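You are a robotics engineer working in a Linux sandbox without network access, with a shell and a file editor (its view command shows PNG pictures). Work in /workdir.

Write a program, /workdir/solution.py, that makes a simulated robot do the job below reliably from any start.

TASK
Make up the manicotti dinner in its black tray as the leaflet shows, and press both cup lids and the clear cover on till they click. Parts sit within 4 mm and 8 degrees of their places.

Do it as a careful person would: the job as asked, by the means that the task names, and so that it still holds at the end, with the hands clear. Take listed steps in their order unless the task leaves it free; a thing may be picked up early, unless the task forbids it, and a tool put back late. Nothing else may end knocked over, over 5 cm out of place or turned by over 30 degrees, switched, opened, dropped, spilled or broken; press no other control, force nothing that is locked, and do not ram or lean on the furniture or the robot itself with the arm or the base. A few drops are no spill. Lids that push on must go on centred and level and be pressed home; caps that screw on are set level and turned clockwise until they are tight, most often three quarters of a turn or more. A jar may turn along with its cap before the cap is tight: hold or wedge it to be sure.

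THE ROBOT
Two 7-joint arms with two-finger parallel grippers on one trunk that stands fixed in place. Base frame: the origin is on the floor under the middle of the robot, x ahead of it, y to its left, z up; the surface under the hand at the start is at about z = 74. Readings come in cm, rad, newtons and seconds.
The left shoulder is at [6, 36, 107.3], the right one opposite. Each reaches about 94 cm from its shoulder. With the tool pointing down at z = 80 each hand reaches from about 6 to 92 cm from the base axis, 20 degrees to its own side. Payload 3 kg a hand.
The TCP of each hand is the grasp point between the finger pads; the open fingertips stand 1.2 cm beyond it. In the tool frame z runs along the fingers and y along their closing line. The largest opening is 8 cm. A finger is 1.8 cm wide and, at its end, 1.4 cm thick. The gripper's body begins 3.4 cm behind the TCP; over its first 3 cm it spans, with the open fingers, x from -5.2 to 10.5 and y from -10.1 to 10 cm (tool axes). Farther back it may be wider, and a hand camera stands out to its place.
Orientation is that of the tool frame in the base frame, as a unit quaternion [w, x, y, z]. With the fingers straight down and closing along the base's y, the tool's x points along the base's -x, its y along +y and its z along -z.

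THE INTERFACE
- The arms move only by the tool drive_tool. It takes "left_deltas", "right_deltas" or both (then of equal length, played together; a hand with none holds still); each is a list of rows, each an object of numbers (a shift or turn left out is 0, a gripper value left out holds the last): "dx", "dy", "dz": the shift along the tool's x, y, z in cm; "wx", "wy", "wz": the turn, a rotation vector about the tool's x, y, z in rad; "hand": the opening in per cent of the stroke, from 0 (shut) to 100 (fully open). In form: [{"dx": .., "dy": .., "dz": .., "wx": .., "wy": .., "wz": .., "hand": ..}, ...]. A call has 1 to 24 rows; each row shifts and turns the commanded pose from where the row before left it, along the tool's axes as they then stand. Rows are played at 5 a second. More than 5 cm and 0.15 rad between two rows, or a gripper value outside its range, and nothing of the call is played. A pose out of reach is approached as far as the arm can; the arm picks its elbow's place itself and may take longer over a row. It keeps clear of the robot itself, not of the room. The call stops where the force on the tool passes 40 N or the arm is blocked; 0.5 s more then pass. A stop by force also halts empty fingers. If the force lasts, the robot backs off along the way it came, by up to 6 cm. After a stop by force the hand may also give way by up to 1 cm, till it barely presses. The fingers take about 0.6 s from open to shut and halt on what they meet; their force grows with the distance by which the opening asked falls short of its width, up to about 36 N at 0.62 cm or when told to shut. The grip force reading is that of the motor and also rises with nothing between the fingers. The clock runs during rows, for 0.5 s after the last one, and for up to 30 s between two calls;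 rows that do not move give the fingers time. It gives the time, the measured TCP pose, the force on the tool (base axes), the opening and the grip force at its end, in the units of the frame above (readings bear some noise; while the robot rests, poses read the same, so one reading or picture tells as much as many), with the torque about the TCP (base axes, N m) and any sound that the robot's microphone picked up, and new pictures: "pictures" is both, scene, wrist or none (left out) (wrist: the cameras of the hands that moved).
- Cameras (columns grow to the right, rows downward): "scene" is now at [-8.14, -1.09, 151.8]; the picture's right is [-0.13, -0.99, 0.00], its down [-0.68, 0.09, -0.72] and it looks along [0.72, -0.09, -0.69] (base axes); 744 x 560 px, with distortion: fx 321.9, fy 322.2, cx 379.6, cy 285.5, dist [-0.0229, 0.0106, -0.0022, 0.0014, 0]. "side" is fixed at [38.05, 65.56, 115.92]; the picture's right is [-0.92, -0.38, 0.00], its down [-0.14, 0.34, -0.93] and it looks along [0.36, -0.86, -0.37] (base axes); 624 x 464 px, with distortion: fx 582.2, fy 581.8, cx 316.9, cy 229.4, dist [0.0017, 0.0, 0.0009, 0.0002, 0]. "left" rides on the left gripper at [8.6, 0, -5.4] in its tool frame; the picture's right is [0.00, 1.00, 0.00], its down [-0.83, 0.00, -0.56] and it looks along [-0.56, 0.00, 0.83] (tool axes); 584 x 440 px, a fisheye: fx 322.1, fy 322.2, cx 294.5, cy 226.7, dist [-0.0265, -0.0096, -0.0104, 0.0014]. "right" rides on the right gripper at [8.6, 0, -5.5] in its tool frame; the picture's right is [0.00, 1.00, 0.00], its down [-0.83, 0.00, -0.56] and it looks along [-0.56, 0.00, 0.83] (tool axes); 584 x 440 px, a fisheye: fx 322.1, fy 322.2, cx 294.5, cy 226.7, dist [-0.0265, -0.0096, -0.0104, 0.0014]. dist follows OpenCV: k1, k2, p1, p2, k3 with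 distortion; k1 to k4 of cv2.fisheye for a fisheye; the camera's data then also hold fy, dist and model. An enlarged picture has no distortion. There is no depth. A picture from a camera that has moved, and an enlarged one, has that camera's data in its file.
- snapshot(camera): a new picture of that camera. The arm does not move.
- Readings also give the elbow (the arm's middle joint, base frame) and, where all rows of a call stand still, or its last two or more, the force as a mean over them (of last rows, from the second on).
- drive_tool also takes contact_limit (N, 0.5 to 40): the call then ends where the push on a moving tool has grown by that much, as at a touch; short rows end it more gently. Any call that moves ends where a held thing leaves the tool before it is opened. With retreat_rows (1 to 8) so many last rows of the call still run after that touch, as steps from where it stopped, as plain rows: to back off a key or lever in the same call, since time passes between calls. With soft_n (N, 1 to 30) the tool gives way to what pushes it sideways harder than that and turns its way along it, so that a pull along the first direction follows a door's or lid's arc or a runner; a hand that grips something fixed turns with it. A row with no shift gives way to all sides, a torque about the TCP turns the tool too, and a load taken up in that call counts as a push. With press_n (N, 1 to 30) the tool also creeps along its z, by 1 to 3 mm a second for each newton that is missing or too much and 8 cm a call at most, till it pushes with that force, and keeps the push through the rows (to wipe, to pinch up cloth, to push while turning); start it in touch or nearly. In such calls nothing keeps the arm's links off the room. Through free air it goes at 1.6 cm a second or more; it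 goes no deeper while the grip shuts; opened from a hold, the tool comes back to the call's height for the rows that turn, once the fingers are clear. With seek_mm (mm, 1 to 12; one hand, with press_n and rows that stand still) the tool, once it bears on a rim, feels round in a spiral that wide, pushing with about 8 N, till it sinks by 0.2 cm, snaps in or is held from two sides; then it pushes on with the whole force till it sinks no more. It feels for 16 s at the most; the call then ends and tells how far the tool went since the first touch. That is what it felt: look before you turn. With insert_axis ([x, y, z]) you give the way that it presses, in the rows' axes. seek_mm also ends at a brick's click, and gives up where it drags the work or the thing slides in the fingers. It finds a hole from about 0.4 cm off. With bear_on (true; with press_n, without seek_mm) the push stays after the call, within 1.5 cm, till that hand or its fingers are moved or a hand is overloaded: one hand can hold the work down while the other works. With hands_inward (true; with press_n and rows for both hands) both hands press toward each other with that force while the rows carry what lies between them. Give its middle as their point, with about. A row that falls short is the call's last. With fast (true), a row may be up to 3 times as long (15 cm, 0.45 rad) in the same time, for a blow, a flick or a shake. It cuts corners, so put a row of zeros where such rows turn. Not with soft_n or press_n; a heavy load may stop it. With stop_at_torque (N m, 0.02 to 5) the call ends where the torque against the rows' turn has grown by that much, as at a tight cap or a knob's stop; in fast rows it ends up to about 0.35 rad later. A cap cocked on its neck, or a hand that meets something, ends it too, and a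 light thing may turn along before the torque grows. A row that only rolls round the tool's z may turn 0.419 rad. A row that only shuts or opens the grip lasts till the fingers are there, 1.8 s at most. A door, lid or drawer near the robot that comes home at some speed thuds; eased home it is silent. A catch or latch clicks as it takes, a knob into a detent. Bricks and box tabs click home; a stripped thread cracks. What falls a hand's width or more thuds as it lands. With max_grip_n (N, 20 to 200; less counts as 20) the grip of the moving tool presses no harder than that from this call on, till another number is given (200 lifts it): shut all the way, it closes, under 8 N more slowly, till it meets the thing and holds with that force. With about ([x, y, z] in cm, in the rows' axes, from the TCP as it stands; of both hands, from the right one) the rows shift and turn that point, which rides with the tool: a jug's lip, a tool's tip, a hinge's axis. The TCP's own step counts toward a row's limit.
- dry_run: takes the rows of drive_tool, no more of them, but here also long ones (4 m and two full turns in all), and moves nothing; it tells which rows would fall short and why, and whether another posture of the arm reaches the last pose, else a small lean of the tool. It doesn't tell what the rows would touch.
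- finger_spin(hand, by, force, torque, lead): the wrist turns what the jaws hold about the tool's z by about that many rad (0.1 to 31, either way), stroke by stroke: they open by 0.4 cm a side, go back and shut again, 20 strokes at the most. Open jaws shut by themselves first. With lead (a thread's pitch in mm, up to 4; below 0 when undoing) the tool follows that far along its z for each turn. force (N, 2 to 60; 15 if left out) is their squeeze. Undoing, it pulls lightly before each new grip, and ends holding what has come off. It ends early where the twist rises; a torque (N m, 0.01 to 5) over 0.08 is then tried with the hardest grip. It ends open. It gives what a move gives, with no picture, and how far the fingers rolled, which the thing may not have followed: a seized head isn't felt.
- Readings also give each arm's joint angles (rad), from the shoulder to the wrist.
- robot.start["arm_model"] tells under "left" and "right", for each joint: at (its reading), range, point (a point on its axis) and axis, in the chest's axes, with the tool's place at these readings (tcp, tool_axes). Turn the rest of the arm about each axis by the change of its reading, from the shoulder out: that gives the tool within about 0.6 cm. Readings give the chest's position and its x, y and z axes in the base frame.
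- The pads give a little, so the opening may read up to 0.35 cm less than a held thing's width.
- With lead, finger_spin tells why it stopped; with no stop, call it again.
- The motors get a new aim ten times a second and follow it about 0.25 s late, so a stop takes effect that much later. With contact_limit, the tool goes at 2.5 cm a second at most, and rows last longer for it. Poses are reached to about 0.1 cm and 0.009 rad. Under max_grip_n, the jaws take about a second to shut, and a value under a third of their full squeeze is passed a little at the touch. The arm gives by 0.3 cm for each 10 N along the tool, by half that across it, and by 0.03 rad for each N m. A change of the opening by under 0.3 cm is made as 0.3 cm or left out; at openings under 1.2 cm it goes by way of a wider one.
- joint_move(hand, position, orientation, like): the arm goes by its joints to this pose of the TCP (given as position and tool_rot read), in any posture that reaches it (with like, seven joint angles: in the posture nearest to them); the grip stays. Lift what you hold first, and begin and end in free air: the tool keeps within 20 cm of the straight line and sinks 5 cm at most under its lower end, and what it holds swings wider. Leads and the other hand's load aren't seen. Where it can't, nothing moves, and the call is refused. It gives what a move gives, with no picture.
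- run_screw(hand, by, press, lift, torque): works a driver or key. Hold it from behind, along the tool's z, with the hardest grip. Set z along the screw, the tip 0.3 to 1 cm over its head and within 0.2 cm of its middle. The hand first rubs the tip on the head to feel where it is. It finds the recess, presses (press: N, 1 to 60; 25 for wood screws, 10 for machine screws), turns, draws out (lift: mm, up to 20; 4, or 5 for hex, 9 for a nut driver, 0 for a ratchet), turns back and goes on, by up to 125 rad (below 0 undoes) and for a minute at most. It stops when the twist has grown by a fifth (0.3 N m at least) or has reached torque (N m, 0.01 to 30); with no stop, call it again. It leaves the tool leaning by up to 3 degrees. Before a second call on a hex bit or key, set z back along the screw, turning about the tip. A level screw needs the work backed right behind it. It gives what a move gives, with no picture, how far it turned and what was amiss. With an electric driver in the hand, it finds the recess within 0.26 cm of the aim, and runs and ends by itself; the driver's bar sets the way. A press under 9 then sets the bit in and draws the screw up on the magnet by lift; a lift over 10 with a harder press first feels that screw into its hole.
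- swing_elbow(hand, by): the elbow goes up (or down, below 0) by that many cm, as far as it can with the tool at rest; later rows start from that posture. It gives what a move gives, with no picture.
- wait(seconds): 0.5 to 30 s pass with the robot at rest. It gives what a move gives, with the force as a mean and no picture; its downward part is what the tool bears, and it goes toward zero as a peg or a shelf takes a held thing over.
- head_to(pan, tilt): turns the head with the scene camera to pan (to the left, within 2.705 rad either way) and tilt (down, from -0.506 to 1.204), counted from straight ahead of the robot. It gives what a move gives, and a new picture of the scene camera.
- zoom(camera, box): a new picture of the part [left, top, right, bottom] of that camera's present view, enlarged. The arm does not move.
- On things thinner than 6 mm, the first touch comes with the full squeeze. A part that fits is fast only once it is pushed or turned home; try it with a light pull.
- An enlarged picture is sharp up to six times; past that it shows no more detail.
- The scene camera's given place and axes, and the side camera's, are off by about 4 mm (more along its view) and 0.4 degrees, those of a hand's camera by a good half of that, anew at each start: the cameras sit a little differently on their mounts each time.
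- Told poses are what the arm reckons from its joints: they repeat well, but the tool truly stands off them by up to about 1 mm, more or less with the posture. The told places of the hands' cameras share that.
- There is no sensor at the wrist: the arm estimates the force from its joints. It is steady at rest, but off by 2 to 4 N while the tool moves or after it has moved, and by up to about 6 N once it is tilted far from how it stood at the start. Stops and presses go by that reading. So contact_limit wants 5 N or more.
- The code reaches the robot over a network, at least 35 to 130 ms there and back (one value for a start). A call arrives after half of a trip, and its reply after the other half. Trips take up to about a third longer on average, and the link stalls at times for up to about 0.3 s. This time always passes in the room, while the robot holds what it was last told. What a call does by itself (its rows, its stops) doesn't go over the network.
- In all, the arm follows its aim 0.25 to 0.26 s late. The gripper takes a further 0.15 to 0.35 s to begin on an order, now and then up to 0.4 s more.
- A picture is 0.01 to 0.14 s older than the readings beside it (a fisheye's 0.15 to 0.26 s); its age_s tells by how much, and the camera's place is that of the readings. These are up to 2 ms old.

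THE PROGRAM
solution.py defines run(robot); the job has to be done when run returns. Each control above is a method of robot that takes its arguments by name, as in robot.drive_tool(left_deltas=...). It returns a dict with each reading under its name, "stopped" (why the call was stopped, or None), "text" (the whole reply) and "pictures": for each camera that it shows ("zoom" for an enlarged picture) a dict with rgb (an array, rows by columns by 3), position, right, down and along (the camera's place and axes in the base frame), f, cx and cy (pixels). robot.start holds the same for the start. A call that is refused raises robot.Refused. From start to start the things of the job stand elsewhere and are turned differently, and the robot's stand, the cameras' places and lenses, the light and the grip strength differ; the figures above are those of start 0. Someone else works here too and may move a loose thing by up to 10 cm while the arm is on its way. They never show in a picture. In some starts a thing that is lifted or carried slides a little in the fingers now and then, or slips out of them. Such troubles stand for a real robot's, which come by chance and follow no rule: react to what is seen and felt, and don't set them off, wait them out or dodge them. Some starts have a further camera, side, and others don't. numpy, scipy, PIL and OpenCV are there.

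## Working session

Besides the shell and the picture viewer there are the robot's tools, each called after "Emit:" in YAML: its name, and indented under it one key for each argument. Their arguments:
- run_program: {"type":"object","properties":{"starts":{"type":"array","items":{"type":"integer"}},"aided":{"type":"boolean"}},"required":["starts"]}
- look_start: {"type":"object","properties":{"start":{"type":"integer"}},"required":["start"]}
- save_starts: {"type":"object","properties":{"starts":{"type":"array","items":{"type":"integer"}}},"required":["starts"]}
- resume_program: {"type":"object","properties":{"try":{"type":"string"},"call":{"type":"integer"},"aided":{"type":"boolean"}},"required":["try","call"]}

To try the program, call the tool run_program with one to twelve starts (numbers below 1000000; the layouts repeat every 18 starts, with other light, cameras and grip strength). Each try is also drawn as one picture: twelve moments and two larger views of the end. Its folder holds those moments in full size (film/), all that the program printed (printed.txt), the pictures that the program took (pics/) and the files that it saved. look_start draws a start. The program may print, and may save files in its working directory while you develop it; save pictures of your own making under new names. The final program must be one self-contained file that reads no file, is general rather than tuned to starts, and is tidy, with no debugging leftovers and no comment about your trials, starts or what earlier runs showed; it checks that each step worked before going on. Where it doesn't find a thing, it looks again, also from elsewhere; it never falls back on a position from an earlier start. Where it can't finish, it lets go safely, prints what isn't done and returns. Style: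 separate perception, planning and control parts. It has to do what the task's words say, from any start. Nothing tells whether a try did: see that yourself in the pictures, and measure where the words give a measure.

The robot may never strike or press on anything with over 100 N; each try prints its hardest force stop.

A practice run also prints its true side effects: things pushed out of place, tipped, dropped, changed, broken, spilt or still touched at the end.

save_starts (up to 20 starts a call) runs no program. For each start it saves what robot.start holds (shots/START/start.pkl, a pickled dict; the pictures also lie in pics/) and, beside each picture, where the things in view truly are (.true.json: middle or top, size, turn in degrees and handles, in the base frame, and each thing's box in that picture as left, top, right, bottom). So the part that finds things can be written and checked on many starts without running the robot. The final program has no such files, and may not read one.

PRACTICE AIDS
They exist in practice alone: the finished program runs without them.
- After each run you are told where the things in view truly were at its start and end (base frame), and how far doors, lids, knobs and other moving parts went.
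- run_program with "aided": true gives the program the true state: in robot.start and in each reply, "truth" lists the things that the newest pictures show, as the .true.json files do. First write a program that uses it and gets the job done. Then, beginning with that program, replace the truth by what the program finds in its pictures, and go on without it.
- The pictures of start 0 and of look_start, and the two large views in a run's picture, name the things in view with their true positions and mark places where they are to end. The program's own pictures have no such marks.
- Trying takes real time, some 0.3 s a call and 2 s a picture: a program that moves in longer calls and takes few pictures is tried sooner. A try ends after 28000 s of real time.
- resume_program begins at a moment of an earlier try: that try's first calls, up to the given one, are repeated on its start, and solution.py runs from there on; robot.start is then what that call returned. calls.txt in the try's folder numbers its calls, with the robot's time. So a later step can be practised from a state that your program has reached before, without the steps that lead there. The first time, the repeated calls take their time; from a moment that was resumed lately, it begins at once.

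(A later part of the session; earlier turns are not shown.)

```bash
cd /workdir && ls -la . src dev && cat src/a_geometry.py src/b_things.py
```

```text
.:
total 48
drwxr-xr-x  9 agent agent  4096 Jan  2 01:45 .
drwxr-xr-x 22 root  root   4096 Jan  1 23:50 ..
drwxr-xr-x  2 agent agent  4096 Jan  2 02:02 dev
drwxr-xr-x  2 agent agent  4096 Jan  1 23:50 pics
drwxr-xr-x 20 agent agent  4096 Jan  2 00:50 runs
drwxr-xr-x 20 agent agent  4096 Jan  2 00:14 shots
-rw-r--r--  1 agent agent 11641 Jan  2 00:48 solution.py
drwxr-xr-x  2 agent agent  4096 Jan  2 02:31 src
drwxr-xr-x  3 agent agent  4096 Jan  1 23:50 start0
drwxr-xr-x  2 agent agent  4096 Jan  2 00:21 v

dev:
total 624
drwxr-xr-x 2 agent agent   4096 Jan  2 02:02 .
drwxr-xr-x 9 agent agent   4096 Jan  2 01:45 ..
-rw-r--r-- 1 agent agent  11641 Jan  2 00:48 aided.py
-rw-r--r-- 1 agent agent   3757 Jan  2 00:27 base.py
-rw-r--r-- 1 agent agent    972 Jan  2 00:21 cam0.py
-rw-r--r-- 1 agent agent 584371 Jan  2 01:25 colours.pkl
-rw-r--r-- 1 agent agent   2709 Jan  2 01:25 colours.py
-rw-r--r-- 1 agent agent    469 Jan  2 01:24 data.py
-rw-r--r-- 1 agent agent   1825 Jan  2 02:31 lib.py
-rw-r--r-- 1 agent agent   5051 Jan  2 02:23 mounts.pkl
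-rw-r--r-- 1 agent agent   2733 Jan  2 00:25 traycal.py

src:
total 56
drwxr-xr-x 2 agent agent  4096 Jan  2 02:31 .
drwxr-xr-x 9 agent agent  4096 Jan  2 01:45 ..
-rw-r--r-- 1 agent agent  3894 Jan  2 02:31 a_geometry.py
-rw-r--r-- 1 agent agent  6204 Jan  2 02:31 b_things.py
-rw-r--r-- 1 agent agent 18117 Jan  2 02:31 c_vision.py
-rw-r--r-- 1 agent agent 15310 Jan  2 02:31 d_world.py
"""Make up the manicotti dinner in its tray and press the lids and the cover on.

Lengths are in cm and poses in the robot's base frame unless a name says otherwise.
The file has five parts: geometry, the things of the job, perception, planning and control.
"""
import copy
import itertools
from dataclasses import dataclass

import cv2
import numpy as np
from scipy.spatial.transform import Rotation

# ======================================================================================
# Geometry
# ======================================================================================

X, Y, Z = np.eye(3)


def unit(v):
    return v / np.maximum(np.linalg.norm(v, axis=-1, keepdims=True), 1e-12)


def turn(axis, degrees):
    return Rotation.from_rotvec(np.radians(degrees) * axis).as_matrix()


def swing(start, end):
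    """The shortest turn that brings one direction to another."""
    return turn(unit(np.cross(start, end)), angle_between(start, end))


def angle_between(a, b):
    return np.degrees(np.arccos(np.clip(a @ b, -1, 1)))


def ramp(value, zero, one):
    return np.clip((value - zero) / (one - zero), 0, 1)


class Pose:
    """A rigid frame: its origin p and its axes as the columns of R."""

    def __init__(self, p=(0, 0, 0), R=np.eye(3)):
        self.p = np.array(p, float)
        self.R = np.array(R, float)

    def __matmul__(self, other):
        return Pose(self.apply(other.p), self.R @ other.R)

    def inverse(self):
        return Pose(-self.p @ self.R, self.R.T)

    def apply(self, points):
        return points @ self.R.T + self.p

    def shifted(self, by):
        return Pose(self.p + by, self.R)

    def nudged(self, change, axes=np.eye(3)):
        """Shifted by change[:3] and turned about its origin by change[3:], both along axes."""
        spin = Rotation.from_rotvec(axes @ change[3:]).as_matrix()
        return Pose(self.p + axes @ change[:3], spin @ self.R)

    def toward(self, other, share):
        """The pose that share of the way to another."""
        spin = Rotation.from_matrix(other.R @ self.R.T).as_rotvec()
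        return self.nudged(share * np.append(other.p - self.p, spin))

    def gap(self, other):
        """The distance and the angle, in degrees, to another pose."""
        return np.linalg.norm(other.p - self.p), np.degrees(Rotation.from_matrix(other.R @ self.R.T).magnitude())

    @property
    def yaw(self):
        return np.degrees(np.arctan2(self.R[1, 0], self.R[0, 0]))


def circle(radius, count):
    angles = np.linspace(0, 2 * np.pi, count, endpoint=False)
    return radius * np.stack([np.cos(angles), np.sin(angles), np.zeros(count)], 1)


def lathe(profile, count=48):
    """Points on a body turned about z from (height, radius) pairs."""
    return np.vstack([circle(radius, count) + height * Z for height, radius in profile])


def lattice(low, high, step):
    """Points that fill a box, its faces included."""
    axes = [np.linspace(a, b, int(np.ceil((b - a) / step)) + 1) for a, b in zip(low, high)]
    return np.stack(np.meshgrid(*axes, indexing="ij"), -1).reshape(-1, len(axes))


def slab(half, corner, *heights):
    """Points round a rectangle with rounded corners, at each of the heights."""
    arc = circle(corner, 16) @ turn(Z, 11.25).T
    return np.vstack([arc + np.sign(arc) * [half[0] - corner, half[1] - corner, 0] + z * Z for z in heights])


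def rectangle(half_x, half_y, step, corner):
    """Points along the sides of a level rectangle, short of its corners, and their normals."""
    points, normals = [], []
    for normal, reach, span in ((X, half_x, half_y), (Y, half_y, half_x)):
        along = lattice([corner - span], [span - corner], step) * np.cross(Z, normal)
        for side in (normal, -normal):
            points.append(along + reach * side)
            normals.append(np.tile(side, (len(along), 1)))
    return np.vstack(points), np.vstack(normals)


# ======================================================================================
# The things of the job and the robot
# ======================================================================================

TABLE_Z = 74.0
WORK_LOW, WORK_HIGH = np.array([50.0, -68.0]), np.array([98.0, 45.0])
BOARD_THICKNESS = 1.2
BOARD_COLOUR = ((204, 14), (0.35, 0.5), (70, 120))
PAPER_COLOUR = ((0, 999), (0.3, 0.2), (165, 195))

# The tray's frame: origin on the table under its middle, x to its back, y to its left.
TRAY_HALF = (9.0, 13.75)
TRAY_WALL, TRAY_FLOOR, TRAY_DECK, TRAY_RIM = 0.25, 0.4, 1.2, 2.6
HOLDER_HALF, HOLDER_TOP = (10.6, 15.4), 0.9
TRAY_BODY = slab(TRAY_HALF, 0.5, HOLDER_TOP, TRAY_RIM)
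SLOT_HALF, BALL_POCKET, CUP_POCKET = (5.125, 1.35), 1.56, 2.25
SLOTS = [np.array([2.6, 10.25 - 4.6 * i, 0]) for i in range(4)]
BALL_POCKETS = [np.array([-5.4, 9.45 - 6.1 * i, 0]) for i in range(3)]
CUP_POCKETS = [np.array([4.1, -9.45, 0]), np.array([-4.1, -9.45, 0])]

# The cover's frame: origin in the middle of its lower edge, x along it toward the label.
COVER_HALF, COVER_FLANGE, COVER_BAND = (14.24, 9.45), 0.92, 0.73
DOME_HALF, DOME_TOP = (13.0, 8.23), 3.62
LABEL = lattice([7.5, -7.7, DOME_TOP], [12.3, -3.5, DOME_TOP], 0.1)
HANDLE = slab((3.56, 0.935), 0.35, 3.46, 5.16)
SHELL = np.vstack([slab(COVER_HALF, 0.9, 0, COVER_FLANGE), slab(DOME_HALF, 0.7, DOME_TOP)])

# The other parts have their origin in their middle, z up and, if they are long, x along them.
ROLL_RADIUS, FILLING_RADIUS = 1.395, 1.145
SAUCE_RADIUS, SAUCE_TOP = 2.53, 1.6
ALONG_X = turn(Y, 90).T


@dataclass(frozen=True, eq=False)
class Form:
    """The shape of a part and the way to hold it."""

    skin: np.ndarray      # points that span its convex surface
    body: np.ndarray      # points all over it, to keep clear of
    foot: float           # height of its origin over what it rests on
    width: float          # between the pads
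    grip_height: float    # of the TCP over its origin
    grip_shifts: tuple    # of the TCP from its middle toward the hand's camera
    spins: tuple          # turns about the upright, in degrees, that leave it the same to the hand
    squeeze: float        # newtons
    level_within: float   # a measured tilt below this many degrees is taken for none


ANY_SPIN = tuple(range(0, 360, 15))
ROLL = Form(lathe([(-5, ROLL_RADIUS), (5, ROLL_RADIUS)]) @ ALONG_X,
            lathe([(x, 1.35) for x in np.linspace(-5, 5, 17)], 20) @ ALONG_X,
            1.35, 2.7, 0.8, (0, 1.5, 2.5, 3.2, 3.6), (0, 180), 200, 2.2)
BALL = Form(lathe([(1.67 * np.sin(a), 1.76 * np.cos(a)) for a in np.linspace(-1.5, 1.5, 21)], 40),
            lathe([(1.7 * np.sin(a), 1.85 * np.cos(a)) for a in np.linspace(-1.5, 1.5, 11)], 20),
            1.7, 3.6, 0.3, (0,), ANY_SPIN, 200, 180)
CUP = Form(lathe([(-1.8, 2.05), (1.8, 2.6)]),
           lathe([(-1.8, 2.05), (-0.6, 2.25), (0.6, 2.42), (1.8, 2.6), (1.8, 1.8), (1.8, 0.9)], 28),
           1.8, 5.1, 1.8, (0,), ANY_SPIN, 25, 4.5)
DISC = Form(lathe([(-0.46, 2.91), (0.47, 2.91)]),
            lathe([(-0.5, 2.9), (0.5, 2.9), (0.5, 2.0), (0.5, 1.0)], 32),
            0.5, 5.75, 0.92, (0,), ANY_SPIN, 200, 4.0)
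DOME = Form(SHELL,
            np.vstack([rectangle(*COVER_HALF, 0.7, 0)[0] + z * Z for z in (0, COVER_FLANGE)]
                      + [lattice([-13, -8.2, DOME_TOP], [13, 8.2, DOME_TOP], 0.8),
                         lattice([-3.5, -0.9, 5.3], [3.5, 0.9, 5.3], 0.6)]),
            0.0, 1.8, 5.2, (0, 1, 2), (0, 180), 200, 0.9)


@dataclass(frozen=True, eq=False)
class Kind:
    """A kind of part and how it looks."""

    name: str
    form: Form
    count: int
    tone: tuple           # weights of log red, green and blue that set it off from its surroundings
    colour: tuple = ()    # middle and half range of its hue; ramps of its saturation and brightness


CHEESE = Kind("cheese manicotti", ROLL, 2, (0.7, 0.5, -1), ((44, 18), (0.08, 0.25), (50, 110)))
SPINACH = Kind("spinach manicotti", ROLL, 2, (0.3, 0.7, -1), ((74, 24), (0.2, 0.45), (6, 16)))
MEATBALL = Kind("meatball", BALL, 3, (1.3, -1, -0.3), ((12, 16), (0.15, 0.4), (6, 16)))
MARINARA = Kind("marinara cup", CUP, 1, (1.3, 0.3, -1), ((24, 11), (0.35, 0.55), (50, 110)))
PESTO = Kind("pesto cup", CUP, 1, (0.5, 0.9, -1), ((74, 24), (0.3, 0.55), (10, 30)))
LID = Kind("cup lid", DISC, 2, (1, -0.7, -0.3), ((0, 8), (0.4, 0.6), (40, 90)))
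COVER = Kind("clear cover", DOME, 1, (0.8, 0.7, 0.3))
KINDS = (COVER, LID, MARINARA, PESTO, SPINACH, CHEESE, MEATBALL)


@dataclass(eq=False)
class Part:
    kind: Kind
    pose: Pose

    @property
    def form(self):
        return self.kind.form


@dataclass(eq=False)
class Seat:
    """A place of the leaflet: what goes there, its pose in the tray's frame, what is in it."""

    name: str
    kind: Kind
    local: Pose
    clicks: bool = False
    under: "Seat" = None
    part: Part = None


def leaflet_seats():
    """The leaflet's places in the order of its steps."""
    def in_pocket(name, kind, middle):
        return Seat(name, kind, Pose(middle + (TRAY_FLOOR + kind.form.foot) * Z))

    rolls = [in_pocket(f"slot {i + 1}", (CHEESE, SPINACH)[i % 2], SLOTS[i]) for i in (3, 2, 1, 0)]
    balls = [in_pocket(f"round pocket {i + 1}", MEATBALL, BALL_POCKETS[i]) for i in (2, 1, 0)]
    cups = [in_pocket("front cup pocket", PESTO, CUP_POCKETS[1]),
            in_pocket("back cup pocket", MARINARA, CUP_POCKETS[0])]
    lids = [Seat(f"top of the {cup.kind.name}", LID, cup.local.shifted(1.75 * Z), True, cup) for cup in cups[::-1]]
    return rolls + balls + cups + lids + [Seat("tray's rim", COVER, Pose(2.05 * Z, turn(Z, -90)), True)]


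SIDES = {"left": 1, "right": -1}
SHOULDER = {side: np.array([6.0, 36.0 * sign, 107.3]) for side, sign in SIDES.items()}
DOWN = np.diag([-1.0, 1.0, -1.0])
FULL_OPENING = 8.0

# A finger in the tool frame: z, and how far its two sides stand out from the pad's face.
FINGER = [(1.2, 0.0, 1.4), (-0.1, 0.0, 1.4), (-1.6, 0.9, 3.1), (-3.4, 1.0, 3.5)]
FINGER_HALF_WIDTH = 0.9
PALM_Z = -3.4
HAND_BOXES = np.array([[[-3.3, -10.2, -14], [3.3, 10.2, PALM_Z]],
                       [[-5.2, -5.0, -14], [0.0, 5.0, PALM_Z - 1]],
                       [[0.0, -2.6, -14], [10.2, 2.6, -4.6]]])
```

```bash
cd /workdir && cat src/c_vision.py
```

```text
# ======================================================================================
# Perception
# ======================================================================================


class View:
    """A picture and the camera that took it."""

    def __init__(self, picture, tool=None, opening=FULL_OPENING):
        self.picture = picture
        self.told_axes = np.array([picture["right"], picture["down"], picture["along"]], float)
        self.axes, self.eye = self.told_axes, np.array(picture["position"], float)
        self.focal = picture["f"]
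        self.rgb = cv2.GaussianBlur(picture["rgb"].astype(np.float32), (0, 0), 0.7)
        self.maps = {}
        self.clear = self._unobstructed(tool, opening)

    def mounted(self, error):
        """The same picture with the camera shifted and turned on its mount by error."""
        view = copy.copy(self)
        view.eye = self.picture["position"] + error[:3] @ self.told_axes
        view.axes = Rotation.from_rotvec(error[3:]).as_matrix() @ self.told_axes
        return view

    def project(self, points):
        local = (points - self.eye) @ self.axes.T
        x, y, z = local[..., 0], local[..., 1], local[..., 2]
        model = self.picture.get("model")
        if model == "fisheye":
            r = np.maximum(np.hypot(x, y), 1e-9)
            angle = np.minimum(np.arctan2(r, z), 1.3)
            bent = angle * np.polyval([*self.picture["dist"][::-1], 1], angle ** 2)
            x, y = x * bent / r, y * bent / r
        else:
            x, y = x / np.maximum(z, 1e-3), y / np.maximum(z, 1e-3)
            if model is not None:
                k1, k2, p1, p2, k3 = self.picture["dist"]
                r2 = x * x + y * y
                scale = np.polyval([k3, k2, k1, 1], r2)
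                x, y = (x * scale + 2 * p1 * x * y + p2 * (r2 + 2 * x * x),
                        y * scale + 2 * p2 * x * y + p1 * (r2 + 2 * y * y))
        return np.stack([self.focal * x + self.picture["cx"],
                         self.picture.get("fy", self.focal) * y + self.picture["cy"]], -1)

    def pixels_per_cm(self, points):
        return self.focal / np.linalg.norm(points - self.eye, axis=-1)

    def _unobstructed(self, tool, opening):
        """1 where the picture shows the room, 0 on the gripper and outside the lens's circle."""
        rows, columns = self.rgb.shape[:2]
        clear = np.ones((rows, columns), np.float32)
        if tool is not None:
            clear[:] = 0
            middle = (round(self.picture["cx"]), round(self.picture["cy"]))
            cv2.circle(clear, middle, round(0.97 * self.focal), 1, -1)
            for side, pair in itertools.product((1, -1), zip(FINGER, FINGER[1:])):
                corners = [[x, side * (opening / 2 + y), z + 0.05] for z, near, far in pair
                           for y in (near + 0.1, far + 0.15) for x in (-1.0, 1.05)]
                pixels = self.project(tool.apply(np.array(corners)))
                cv2.fillConvexPoly(clear, cv2.convexHull(np.int32(pixels.round())), 0)
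            palm = self.project(tool.apply(np.linspace([2.1, -12, PALM_Z], [2.1, 12, PALM_Z], 25)))
            cv2.fillPoly(clear, [np.int32([*palm, (2 * columns, rows), (-columns, rows)])], 0)
        return clear

    def colour(self, colour):
        """How much each pixel has that colour, from 0 to 1."""
        if colour not in self.maps:
            (middle, spread), saturated, bright = colour
            hue, saturation, value = cv2.split(cv2.cvtColor(self.rgb, cv2.COLOR_RGB2HSV))
            off = np.abs((hue - middle + 180) % 360 - 180) / spread
            self.maps[colour] = ramp(off, 1.4, 0.9) * ramp(saturation, *saturated) * ramp(value, *bright)
        return self.maps[colour]

    def tone(self, weights):
        """A weighted sum of the logarithms of red, green and blue."""
        if weights not in self.maps:
            self.maps[weights] = np.log(self.rgb + 10) @ np.float32(weights)
        return self.maps[weights]

    def behind(self, bodies):
        """The same view with the pixels of these convex bodies (arrays of points) left out."""
        view = copy.copy(self)
        view.clear = self.clear.copy()
        for body in bodies:
            if (unit(body - self.eye) @ self.axes[2]).min() > 0.1:
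                points, normals, _ = silhouette(body, self.eye, 40)
                cv2.fillPoly(view.clear, [np.int32(self.project(points + 0.1 * normals).round())], 0)
        return view


def sample(image, pixels):
    """The image's values at an array of pixel positions; 0 outside it."""
    flat = np.float32(np.clip(pixels, -9, 9999)).reshape(-1, 2)
    padded = np.pad(flat, ((0, 256 - len(flat) % 256), (0, 0))).reshape(-1, 256, 2)
    values = cv2.remap(image, padded, None, cv2.INTER_LINEAR).reshape(-1, *image.shape[2:])
    return values[:len(flat)].reshape(pixels.shape[:-1] + image.shape[2:])


def silhouette(skin, eye, count):
    """Evenly spread points on the outline of a convex body seen from eye; their normals, tangents."""
    along = unit(skin.mean(0) - eye)
    right = unit(np.cross(along, np.eye(3)[np.argmin(np.abs(along))]))
    rays = skin - eye
    flat = rays @ np.array([right, np.cross(along, right)]).T / np.maximum(rays @ along, 0.1)[:, None]
    hull = cv2.convexHull(np.float32(flat * 1000), returnPoints=False).ravel()
    corners = skin[np.append(hull, hull[0])]
    lengths = np.linalg.norm(np.diff(unit(corners - eye), axis=0), axis=1) + 1e-9
    places = np.interp(np.linspace(0, lengths.sum(), count, endpoint=False) + 1e-6,
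                       np.append(0, np.cumsum(lengths)), np.arange(len(corners)))
    side = np.minimum(places.astype(int), len(hull) - 1)
    steps = np.diff(corners, axis=0)[side]
    points = corners[side] + (places - side)[:, None] * steps
    normals = unit(np.cross(steps, points - eye))
    return points, normals * np.sign((normals * (points - skin.mean(0))).sum(1))[:, None], unit(steps)


def ring(frame, radius, count, facing=1):
    """Points on a circle round the frame's z, their normals (inward if facing is -1), tangents."""
    normals = circle(1, count) @ frame.R.T
    return frame.p + radius * normals, facing * normals, np.cross(frame.R[:, 2], normals)


def joined(*outlines):
    return tuple(np.vstack(arrays) for arrays in zip(*outlines))


def those(outline, chosen):
    return tuple(array[chosen] for array in outline)


def level_outline(pose, points, normals):
    """An outline from points and normals in the frame of pose, its tangents level in that frame."""
    return pose.apply(points), normals @ pose.R.T, np.cross(Z, normals) @ pose.R.T


def filled(points, normals, margin):
    """Points inside an outline, and points margin outside it."""
    middle, inner = points.mean(0), points - 0.6 * margin * normals
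    return np.vstack([middle + share * (inner - middle) for share in (1, 0.6)]), points + margin * normals


class PartModel:
    """The edges of a part across which its tone falls; those under floor (a height) are hidden."""

    def __init__(self, kind, floor=0.0):
        self.kind, self.tone, self.floor = kind, kind.tone, floor

    def outline(self, pose, eye):
        if self.kind.form is CUP:
            outline = ring(pose @ Pose(SAUCE_TOP * Z), SAUCE_RADIUS, 80)
        else:
            outline = silhouette(pose.apply(self.kind.form.skin), eye, 90)
        seen_from = pose.inverse().apply(eye)
        if self.kind.form is ROLL and abs(seen_from[0]) - 5 > 0.4 * np.hypot(*seen_from[1:]):
            end = pose @ Pose(5 * np.sign(seen_from[0]) * X, turn(Y, 90))
            filling = ring(end, FILLING_RADIUS, 36, -1)
            outline = joined(outline, those(filling, filling[1] @ unit(eye - end.p) < 0))
        return those(outline, outline[0][:, 2] > self.floor)

    def image(self, view):
        return view.colour(self.kind.colour)

    def probes(self, pose, eye):
        if self.kind.form is CUP:
            return filled(*ring(pose @ Pose(SAUCE_TOP * Z), SAUCE_RADIUS, 40)[:2], 0.45)
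        return filled(*silhouette(pose.apply(self.kind.form.skin), eye, 40)[:2], 0.45)


class CoverModel:
    """The cover's outline, its white flange and its handle, all lighter than what is around."""

    tone = COVER.tone

    def outline(self, pose, eye):
        points, normals = rectangle(*COVER_HALF, 1.0, 1.5)
        points, normals = those((points + COVER_FLANGE * Z, normals),
                                ((points - pose.inverse().apply(eye)) * normals).sum(1) > 1)
        return joined(silhouette(pose.apply(SHELL), eye, 80), silhouette(pose.apply(HANDLE), eye, 70),
                      level_outline(pose, points, normals),
                      level_outline(pose, points - COVER_BAND * normals, -normals))

    def image(self, view):
        return view.tone(self.tone)

    def probes(self, pose, eye):
        flange = rectangle(*np.subtract(COVER_HALF, COVER_BAND / 2), 1.0, 1.0)[0] + COVER_FLANGE * Z
        handle = lattice([-3, -0.5, HANDLE_TOP], [3, 0.5, HANDLE_TOP], 0.5)
        points, normals, _ = silhouette(pose.apply(SHELL), eye, 90)
        dome = rectangle(9.0, 4.5, 1.0, 0.0)[0] + DOME_TOP * Z
        return pose.apply(np.vstack([flange, handle])), np.vstack([points + 0.8 * normals, pose.apply(dome)])


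class TrayModel:
    """The tray's pockets, which are darker than its deck, and its rim against the table."""

    tone = (-0.7, -0.7, -0.7)

    def __init__(self):
        edges = []
        for middle in SLOTS:
            points, normals = rectangle(*SLOT_HALF, 0.55, 0.35)
            edges.append((points + middle, normals))
        for middles, radius in ((BALL_POCKETS, BALL_POCKET), (CUP_POCKETS, CUP_POCKET)):
            edges += [(circle(radius, 28) + middle, circle(1, 28)) for middle in middles]
        self.points, self.normals = joined(*edges)
        self.points += TRAY_DECK * Z
        self.rim, self.rim_normals = rectangle(*TRAY_HALF, 1.0, 1.2)
        self.rim += TRAY_RIM * Z

    def outline(self, pose, eye):
        eye = pose.inverse().apply(eye)
        rays = eye - self.points
        at_rim = self.points + rays * ((TRAY_RIM - TRAY_DECK + 0.2) / rays[:, 2:])
        open_to_view = (np.abs(at_rim[:, :2]) < np.subtract(TRAY_HALF, 0.5)).all(1)
        against_table = ((self.rim - eye) * self.rim_normals).sum(1) > 1
        return level_outline(pose, *joined(those((self.points, self.normals), open_to_view),
                                           those((self.rim, self.rim_normals), against_table)))

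    def image(self, view):
        return view.tone(self.tone)

    def probes(self, pose, eye):
        return filled(*silhouette(pose.apply(TRAY_BODY), eye, 90)[:2], 0.7)


STEP = 0.5          # pixels between the samples on a line across an edge
SPAN = 4            # samples on each side of an edge that its test looks at
PIXEL_NOISE = 2.0
FAR_REACHES = (1.5, 1.0, 0.6, 0.35, 0.25)       # cm to either side of an outline, round by round
NEAR_REACHES = (0.8, 0.5, 0.3, 0.2, 0.13)


def lines_across(pixels, across, along, offsets):
    """Pixel positions on three close lines across an edge at each of its pixels."""
    return (pixels[:, None, None] + offsets[:, None, None] * across[:, None, None]
            + np.array([-1.5, 0, 1.5])[:, None] * along[:, None, None])


def halfway(view, pixels, across, along):
    """Move edge pixels to where the colour is halfway between that of the two sides."""
    offsets = np.arange(-2.75, 3, STEP)
    colours = sample(view.rgb, lines_across(pixels, across, along, offsets)).mean(2)
    inner, outer = colours[:, :2].mean(1), colours[:, -2:].mean(1)
    share = np.einsum("ijc,ic->ij", colours - outer[:, None], inner - outer)
    share /= ((inner - outer) ** 2).sum(1)[:, None] + 1e-6
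    return pixels + np.clip(STEP * (share.clip(0, 1) - 0.5).sum(1), -1.5, 1.5)[:, None] * across


def find_edges(view, model, pose, reach):
    """Look across the model's outline, reach cm to either side, for a fall of its tone.

    Gives the outline's points (model frame), the pixels found, their normals, their weights,
    and how many points of the outline were in view.
    """
    points, normals, tangents = model.outline(pose, view.eye)
    pixels = view.project(points)
    along = unit(view.project(points + 0.01 * tangents) - pixels)
    across = along[:, ::-1] * [1, -1]
    across *= np.sign(((view.project(points + 0.01 * normals) - pixels) * across).sum(1))[:, None]
    widths = np.clip(reach * view.pixels_per_cm(points), 2.5, 40)
    steps = int(widths.max(initial=2.5) / STEP) + 1
    offsets = np.arange(-steps - SPAN, steps + SPAN + 1) * STEP
    lines = lines_across(pixels, across, along, offsets)
    profiles = np.lib.stride_tricks.sliding_window_view(
        sample(view.tone(model.tone), lines).mean(2), 2 * SPAN + 1, axis=1)
    clear = np.lib.stride_tricks.sliding_window_view(
        sample(view.clear, lines[:, :, 1]), 2 * SPAN + 1, axis=1).min(2) > 0.99
    fall = np.maximum(profiles[..., :SPAN].mean(2) - profiles[..., -SPAN:].mean(2), 0) * clear
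    offsets = offsets[SPAN:-SPAN]
    nearness = np.abs(offsets) / widths[:, None]
    peaks = (fall >= np.roll(fall, 1, 1)) & (fall >= np.roll(fall, -1, 1)) & (nearness <= 1)
    best = (np.sqrt(fall) * (1 - 0.4 * nearness ** 2) * peaks).argmax(1).clip(1, len(offsets) - 2)
    rows = np.arange(len(best))
    found = peaks[rows, best] & (fall[rows, best] > 0.06) & clear[rows, best - 1] & clear[rows, best + 1]
    hits = halfway(view, (pixels + offsets[best, None] * across)[found], across[found], along[found])
    return (pose.inverse().apply(points[found]), hits, across[found],
            np.minimum(fall[rows, best][found] / 0.3, 1), clear[:, steps].sum())


def adjust(model, scene, spread, reaches):
    """Fit unknowns with a normal prior of that spread so that the model lies on its edges.

    scene(unknowns) lists (view, pose of the model). Gives the unknowns and the share of the
    visible outline that was found where the fit puts it.
    """
    state = np.zeros(len(spread))
    for reach in reaches:
        edges = [find_edges(view, model, pose, reach) for view, pose in scene(state)]
        weights = np.concatenate([edge[3] for edge in edges])
        scales = np.concatenate([np.maximum(0.3 * reach * view.pixels_per_cm(pose.apply(edge[0])), 0.8)
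                                 for (view, pose), edge in zip(scene(state), edges)])

        def misses(unknowns):
            return np.concatenate([((view.project(pose.apply(points)) - hits) * across).sum(1)
                                   for (view, pose), (points, hits, across, *_) in zip(scene(unknowns), edges)])

        miss = misses(state)
        slopes = np.stack([(misses(state + 1e-4 * e) - miss) / 1e-4 for e in np.eye(len(state))], 1)
        change = np.zeros(len(state))
        for softness in (3, 2, 1.4, 1, 1, 1):
            trust = weights / (1 + ((miss + slopes @ change) / (softness * scales)) ** 2) ** 2 / PIXEL_NOISE ** 2
            change = -np.linalg.solve(slopes.T * trust @ slopes + np.diag(spread ** -2.0),
                                      slopes.T * trust @ miss + state / spread ** 2)
        state = state + change
    agreeing = (np.abs(miss + slopes @ change) < 1.5 * scales).sum()
    return state, agreeing / max(sum(edge[4] for edge in edges), 25)


def fit(model, views, guess, spread, reaches, axes=np.eye(3)):
    """The pose near guess at which the model matches the views, and how well it does."""
    def scene(change):
        pose = guess.nudged(change, axes)
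        return [(view, pose) for view in views]

    change, quality = adjust(model, scene, np.array(spread, float), reaches)
    return guess.nudged(change, axes), quality


TRAY = TrayModel()


def calibrate(views, tray, tray_spread, mount_spread):
    """Find the tray's pose together with the error of the mount of the camera that took the views."""
    def scene(unknowns):
        pose = tray.nudged(unknowns[:6])
        return [(view.mounted(unknowns[6:]), pose) for view in views]

    spread = np.array([tray_spread, tray_spread, 0.02, 1e-4, 1e-4, tray_spread / 20, *mount_spread])
    found, quality = adjust(TRAY, scene, spread, (1.2, 0.8, 0.5, 0.3, 0.2, 0.12, 0.1))
    return tray.nudged(found[:6]), found[6:], quality


CELL = 0.3


def search(view, model, middle, half, yaws):
    """Match the model at each yaw and each place within half of middle, at middle's height.

    Gives the local best matches as (score, pose), the best first.
    """
    probes = []
    for yaw in yaws:
        sets = model.probes(Pose(middle, turn(Z, yaw)), view.eye)
        rays = [points - view.eye for points in sets]
        level = [view.eye + ray * (middle[2] - view.eye[2]) / ray[:, 2:] for ray in rays]
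        probes.append([np.rint((points - middle)[:, :2] / CELL).astype(int) for points in level])
    rim = max(np.abs(cells).max() for pair in probes for cells in pair)
    counts = np.rint(np.broadcast_to(half, 2) / CELL).astype(int) + rim
    grid = np.stack(np.meshgrid(*[np.arange(-n, n + 1) * CELL for n in counts], 0.0, indexing="ij"), -1)
    grid = grid[:, :, 0] + middle
    pixels = view.project(grid)
    seen = sample(view.clear, pixels)
    top = cv2.GaussianBlur(sample(model.image(view), pixels) * seen, (0, 0), 0.6)
    seen = cv2.GaussianBlur(seen, (0, 0), 0.6)
    scores = []
    for pair in probes:
        means = []
        for cells in pair:
            kernel = np.zeros((2 * rim + 1, 2 * rim + 1), np.float32)
            np.add.at(kernel, tuple((cells + rim).T), 1 / len(cells))
            share = cv2.filter2D(seen, -1, kernel)
            means.append((cv2.filter2D(top, -1, kernel) / np.maximum(share, 1e-3), share))
        (inside, share), (outside, _) = means
        scores.append(((inside - outside) * ramp(share, 0.2, 0.7))[rim:-rim, rim:-rim])
    best, yaw_index = np.max(scores, 0), np.argmax(scores, 0)
    peaks = np.argwhere((best >= cv2.dilate(best, np.ones((7, 7)))) & (best > 0.1))
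    return sorted(((best[i, j], Pose(grid[i + rim, j + rim], turn(Z, yaws[yaw_index[i, j]]))) for i, j in peaks),
                  key=lambda match: -match[0])
```

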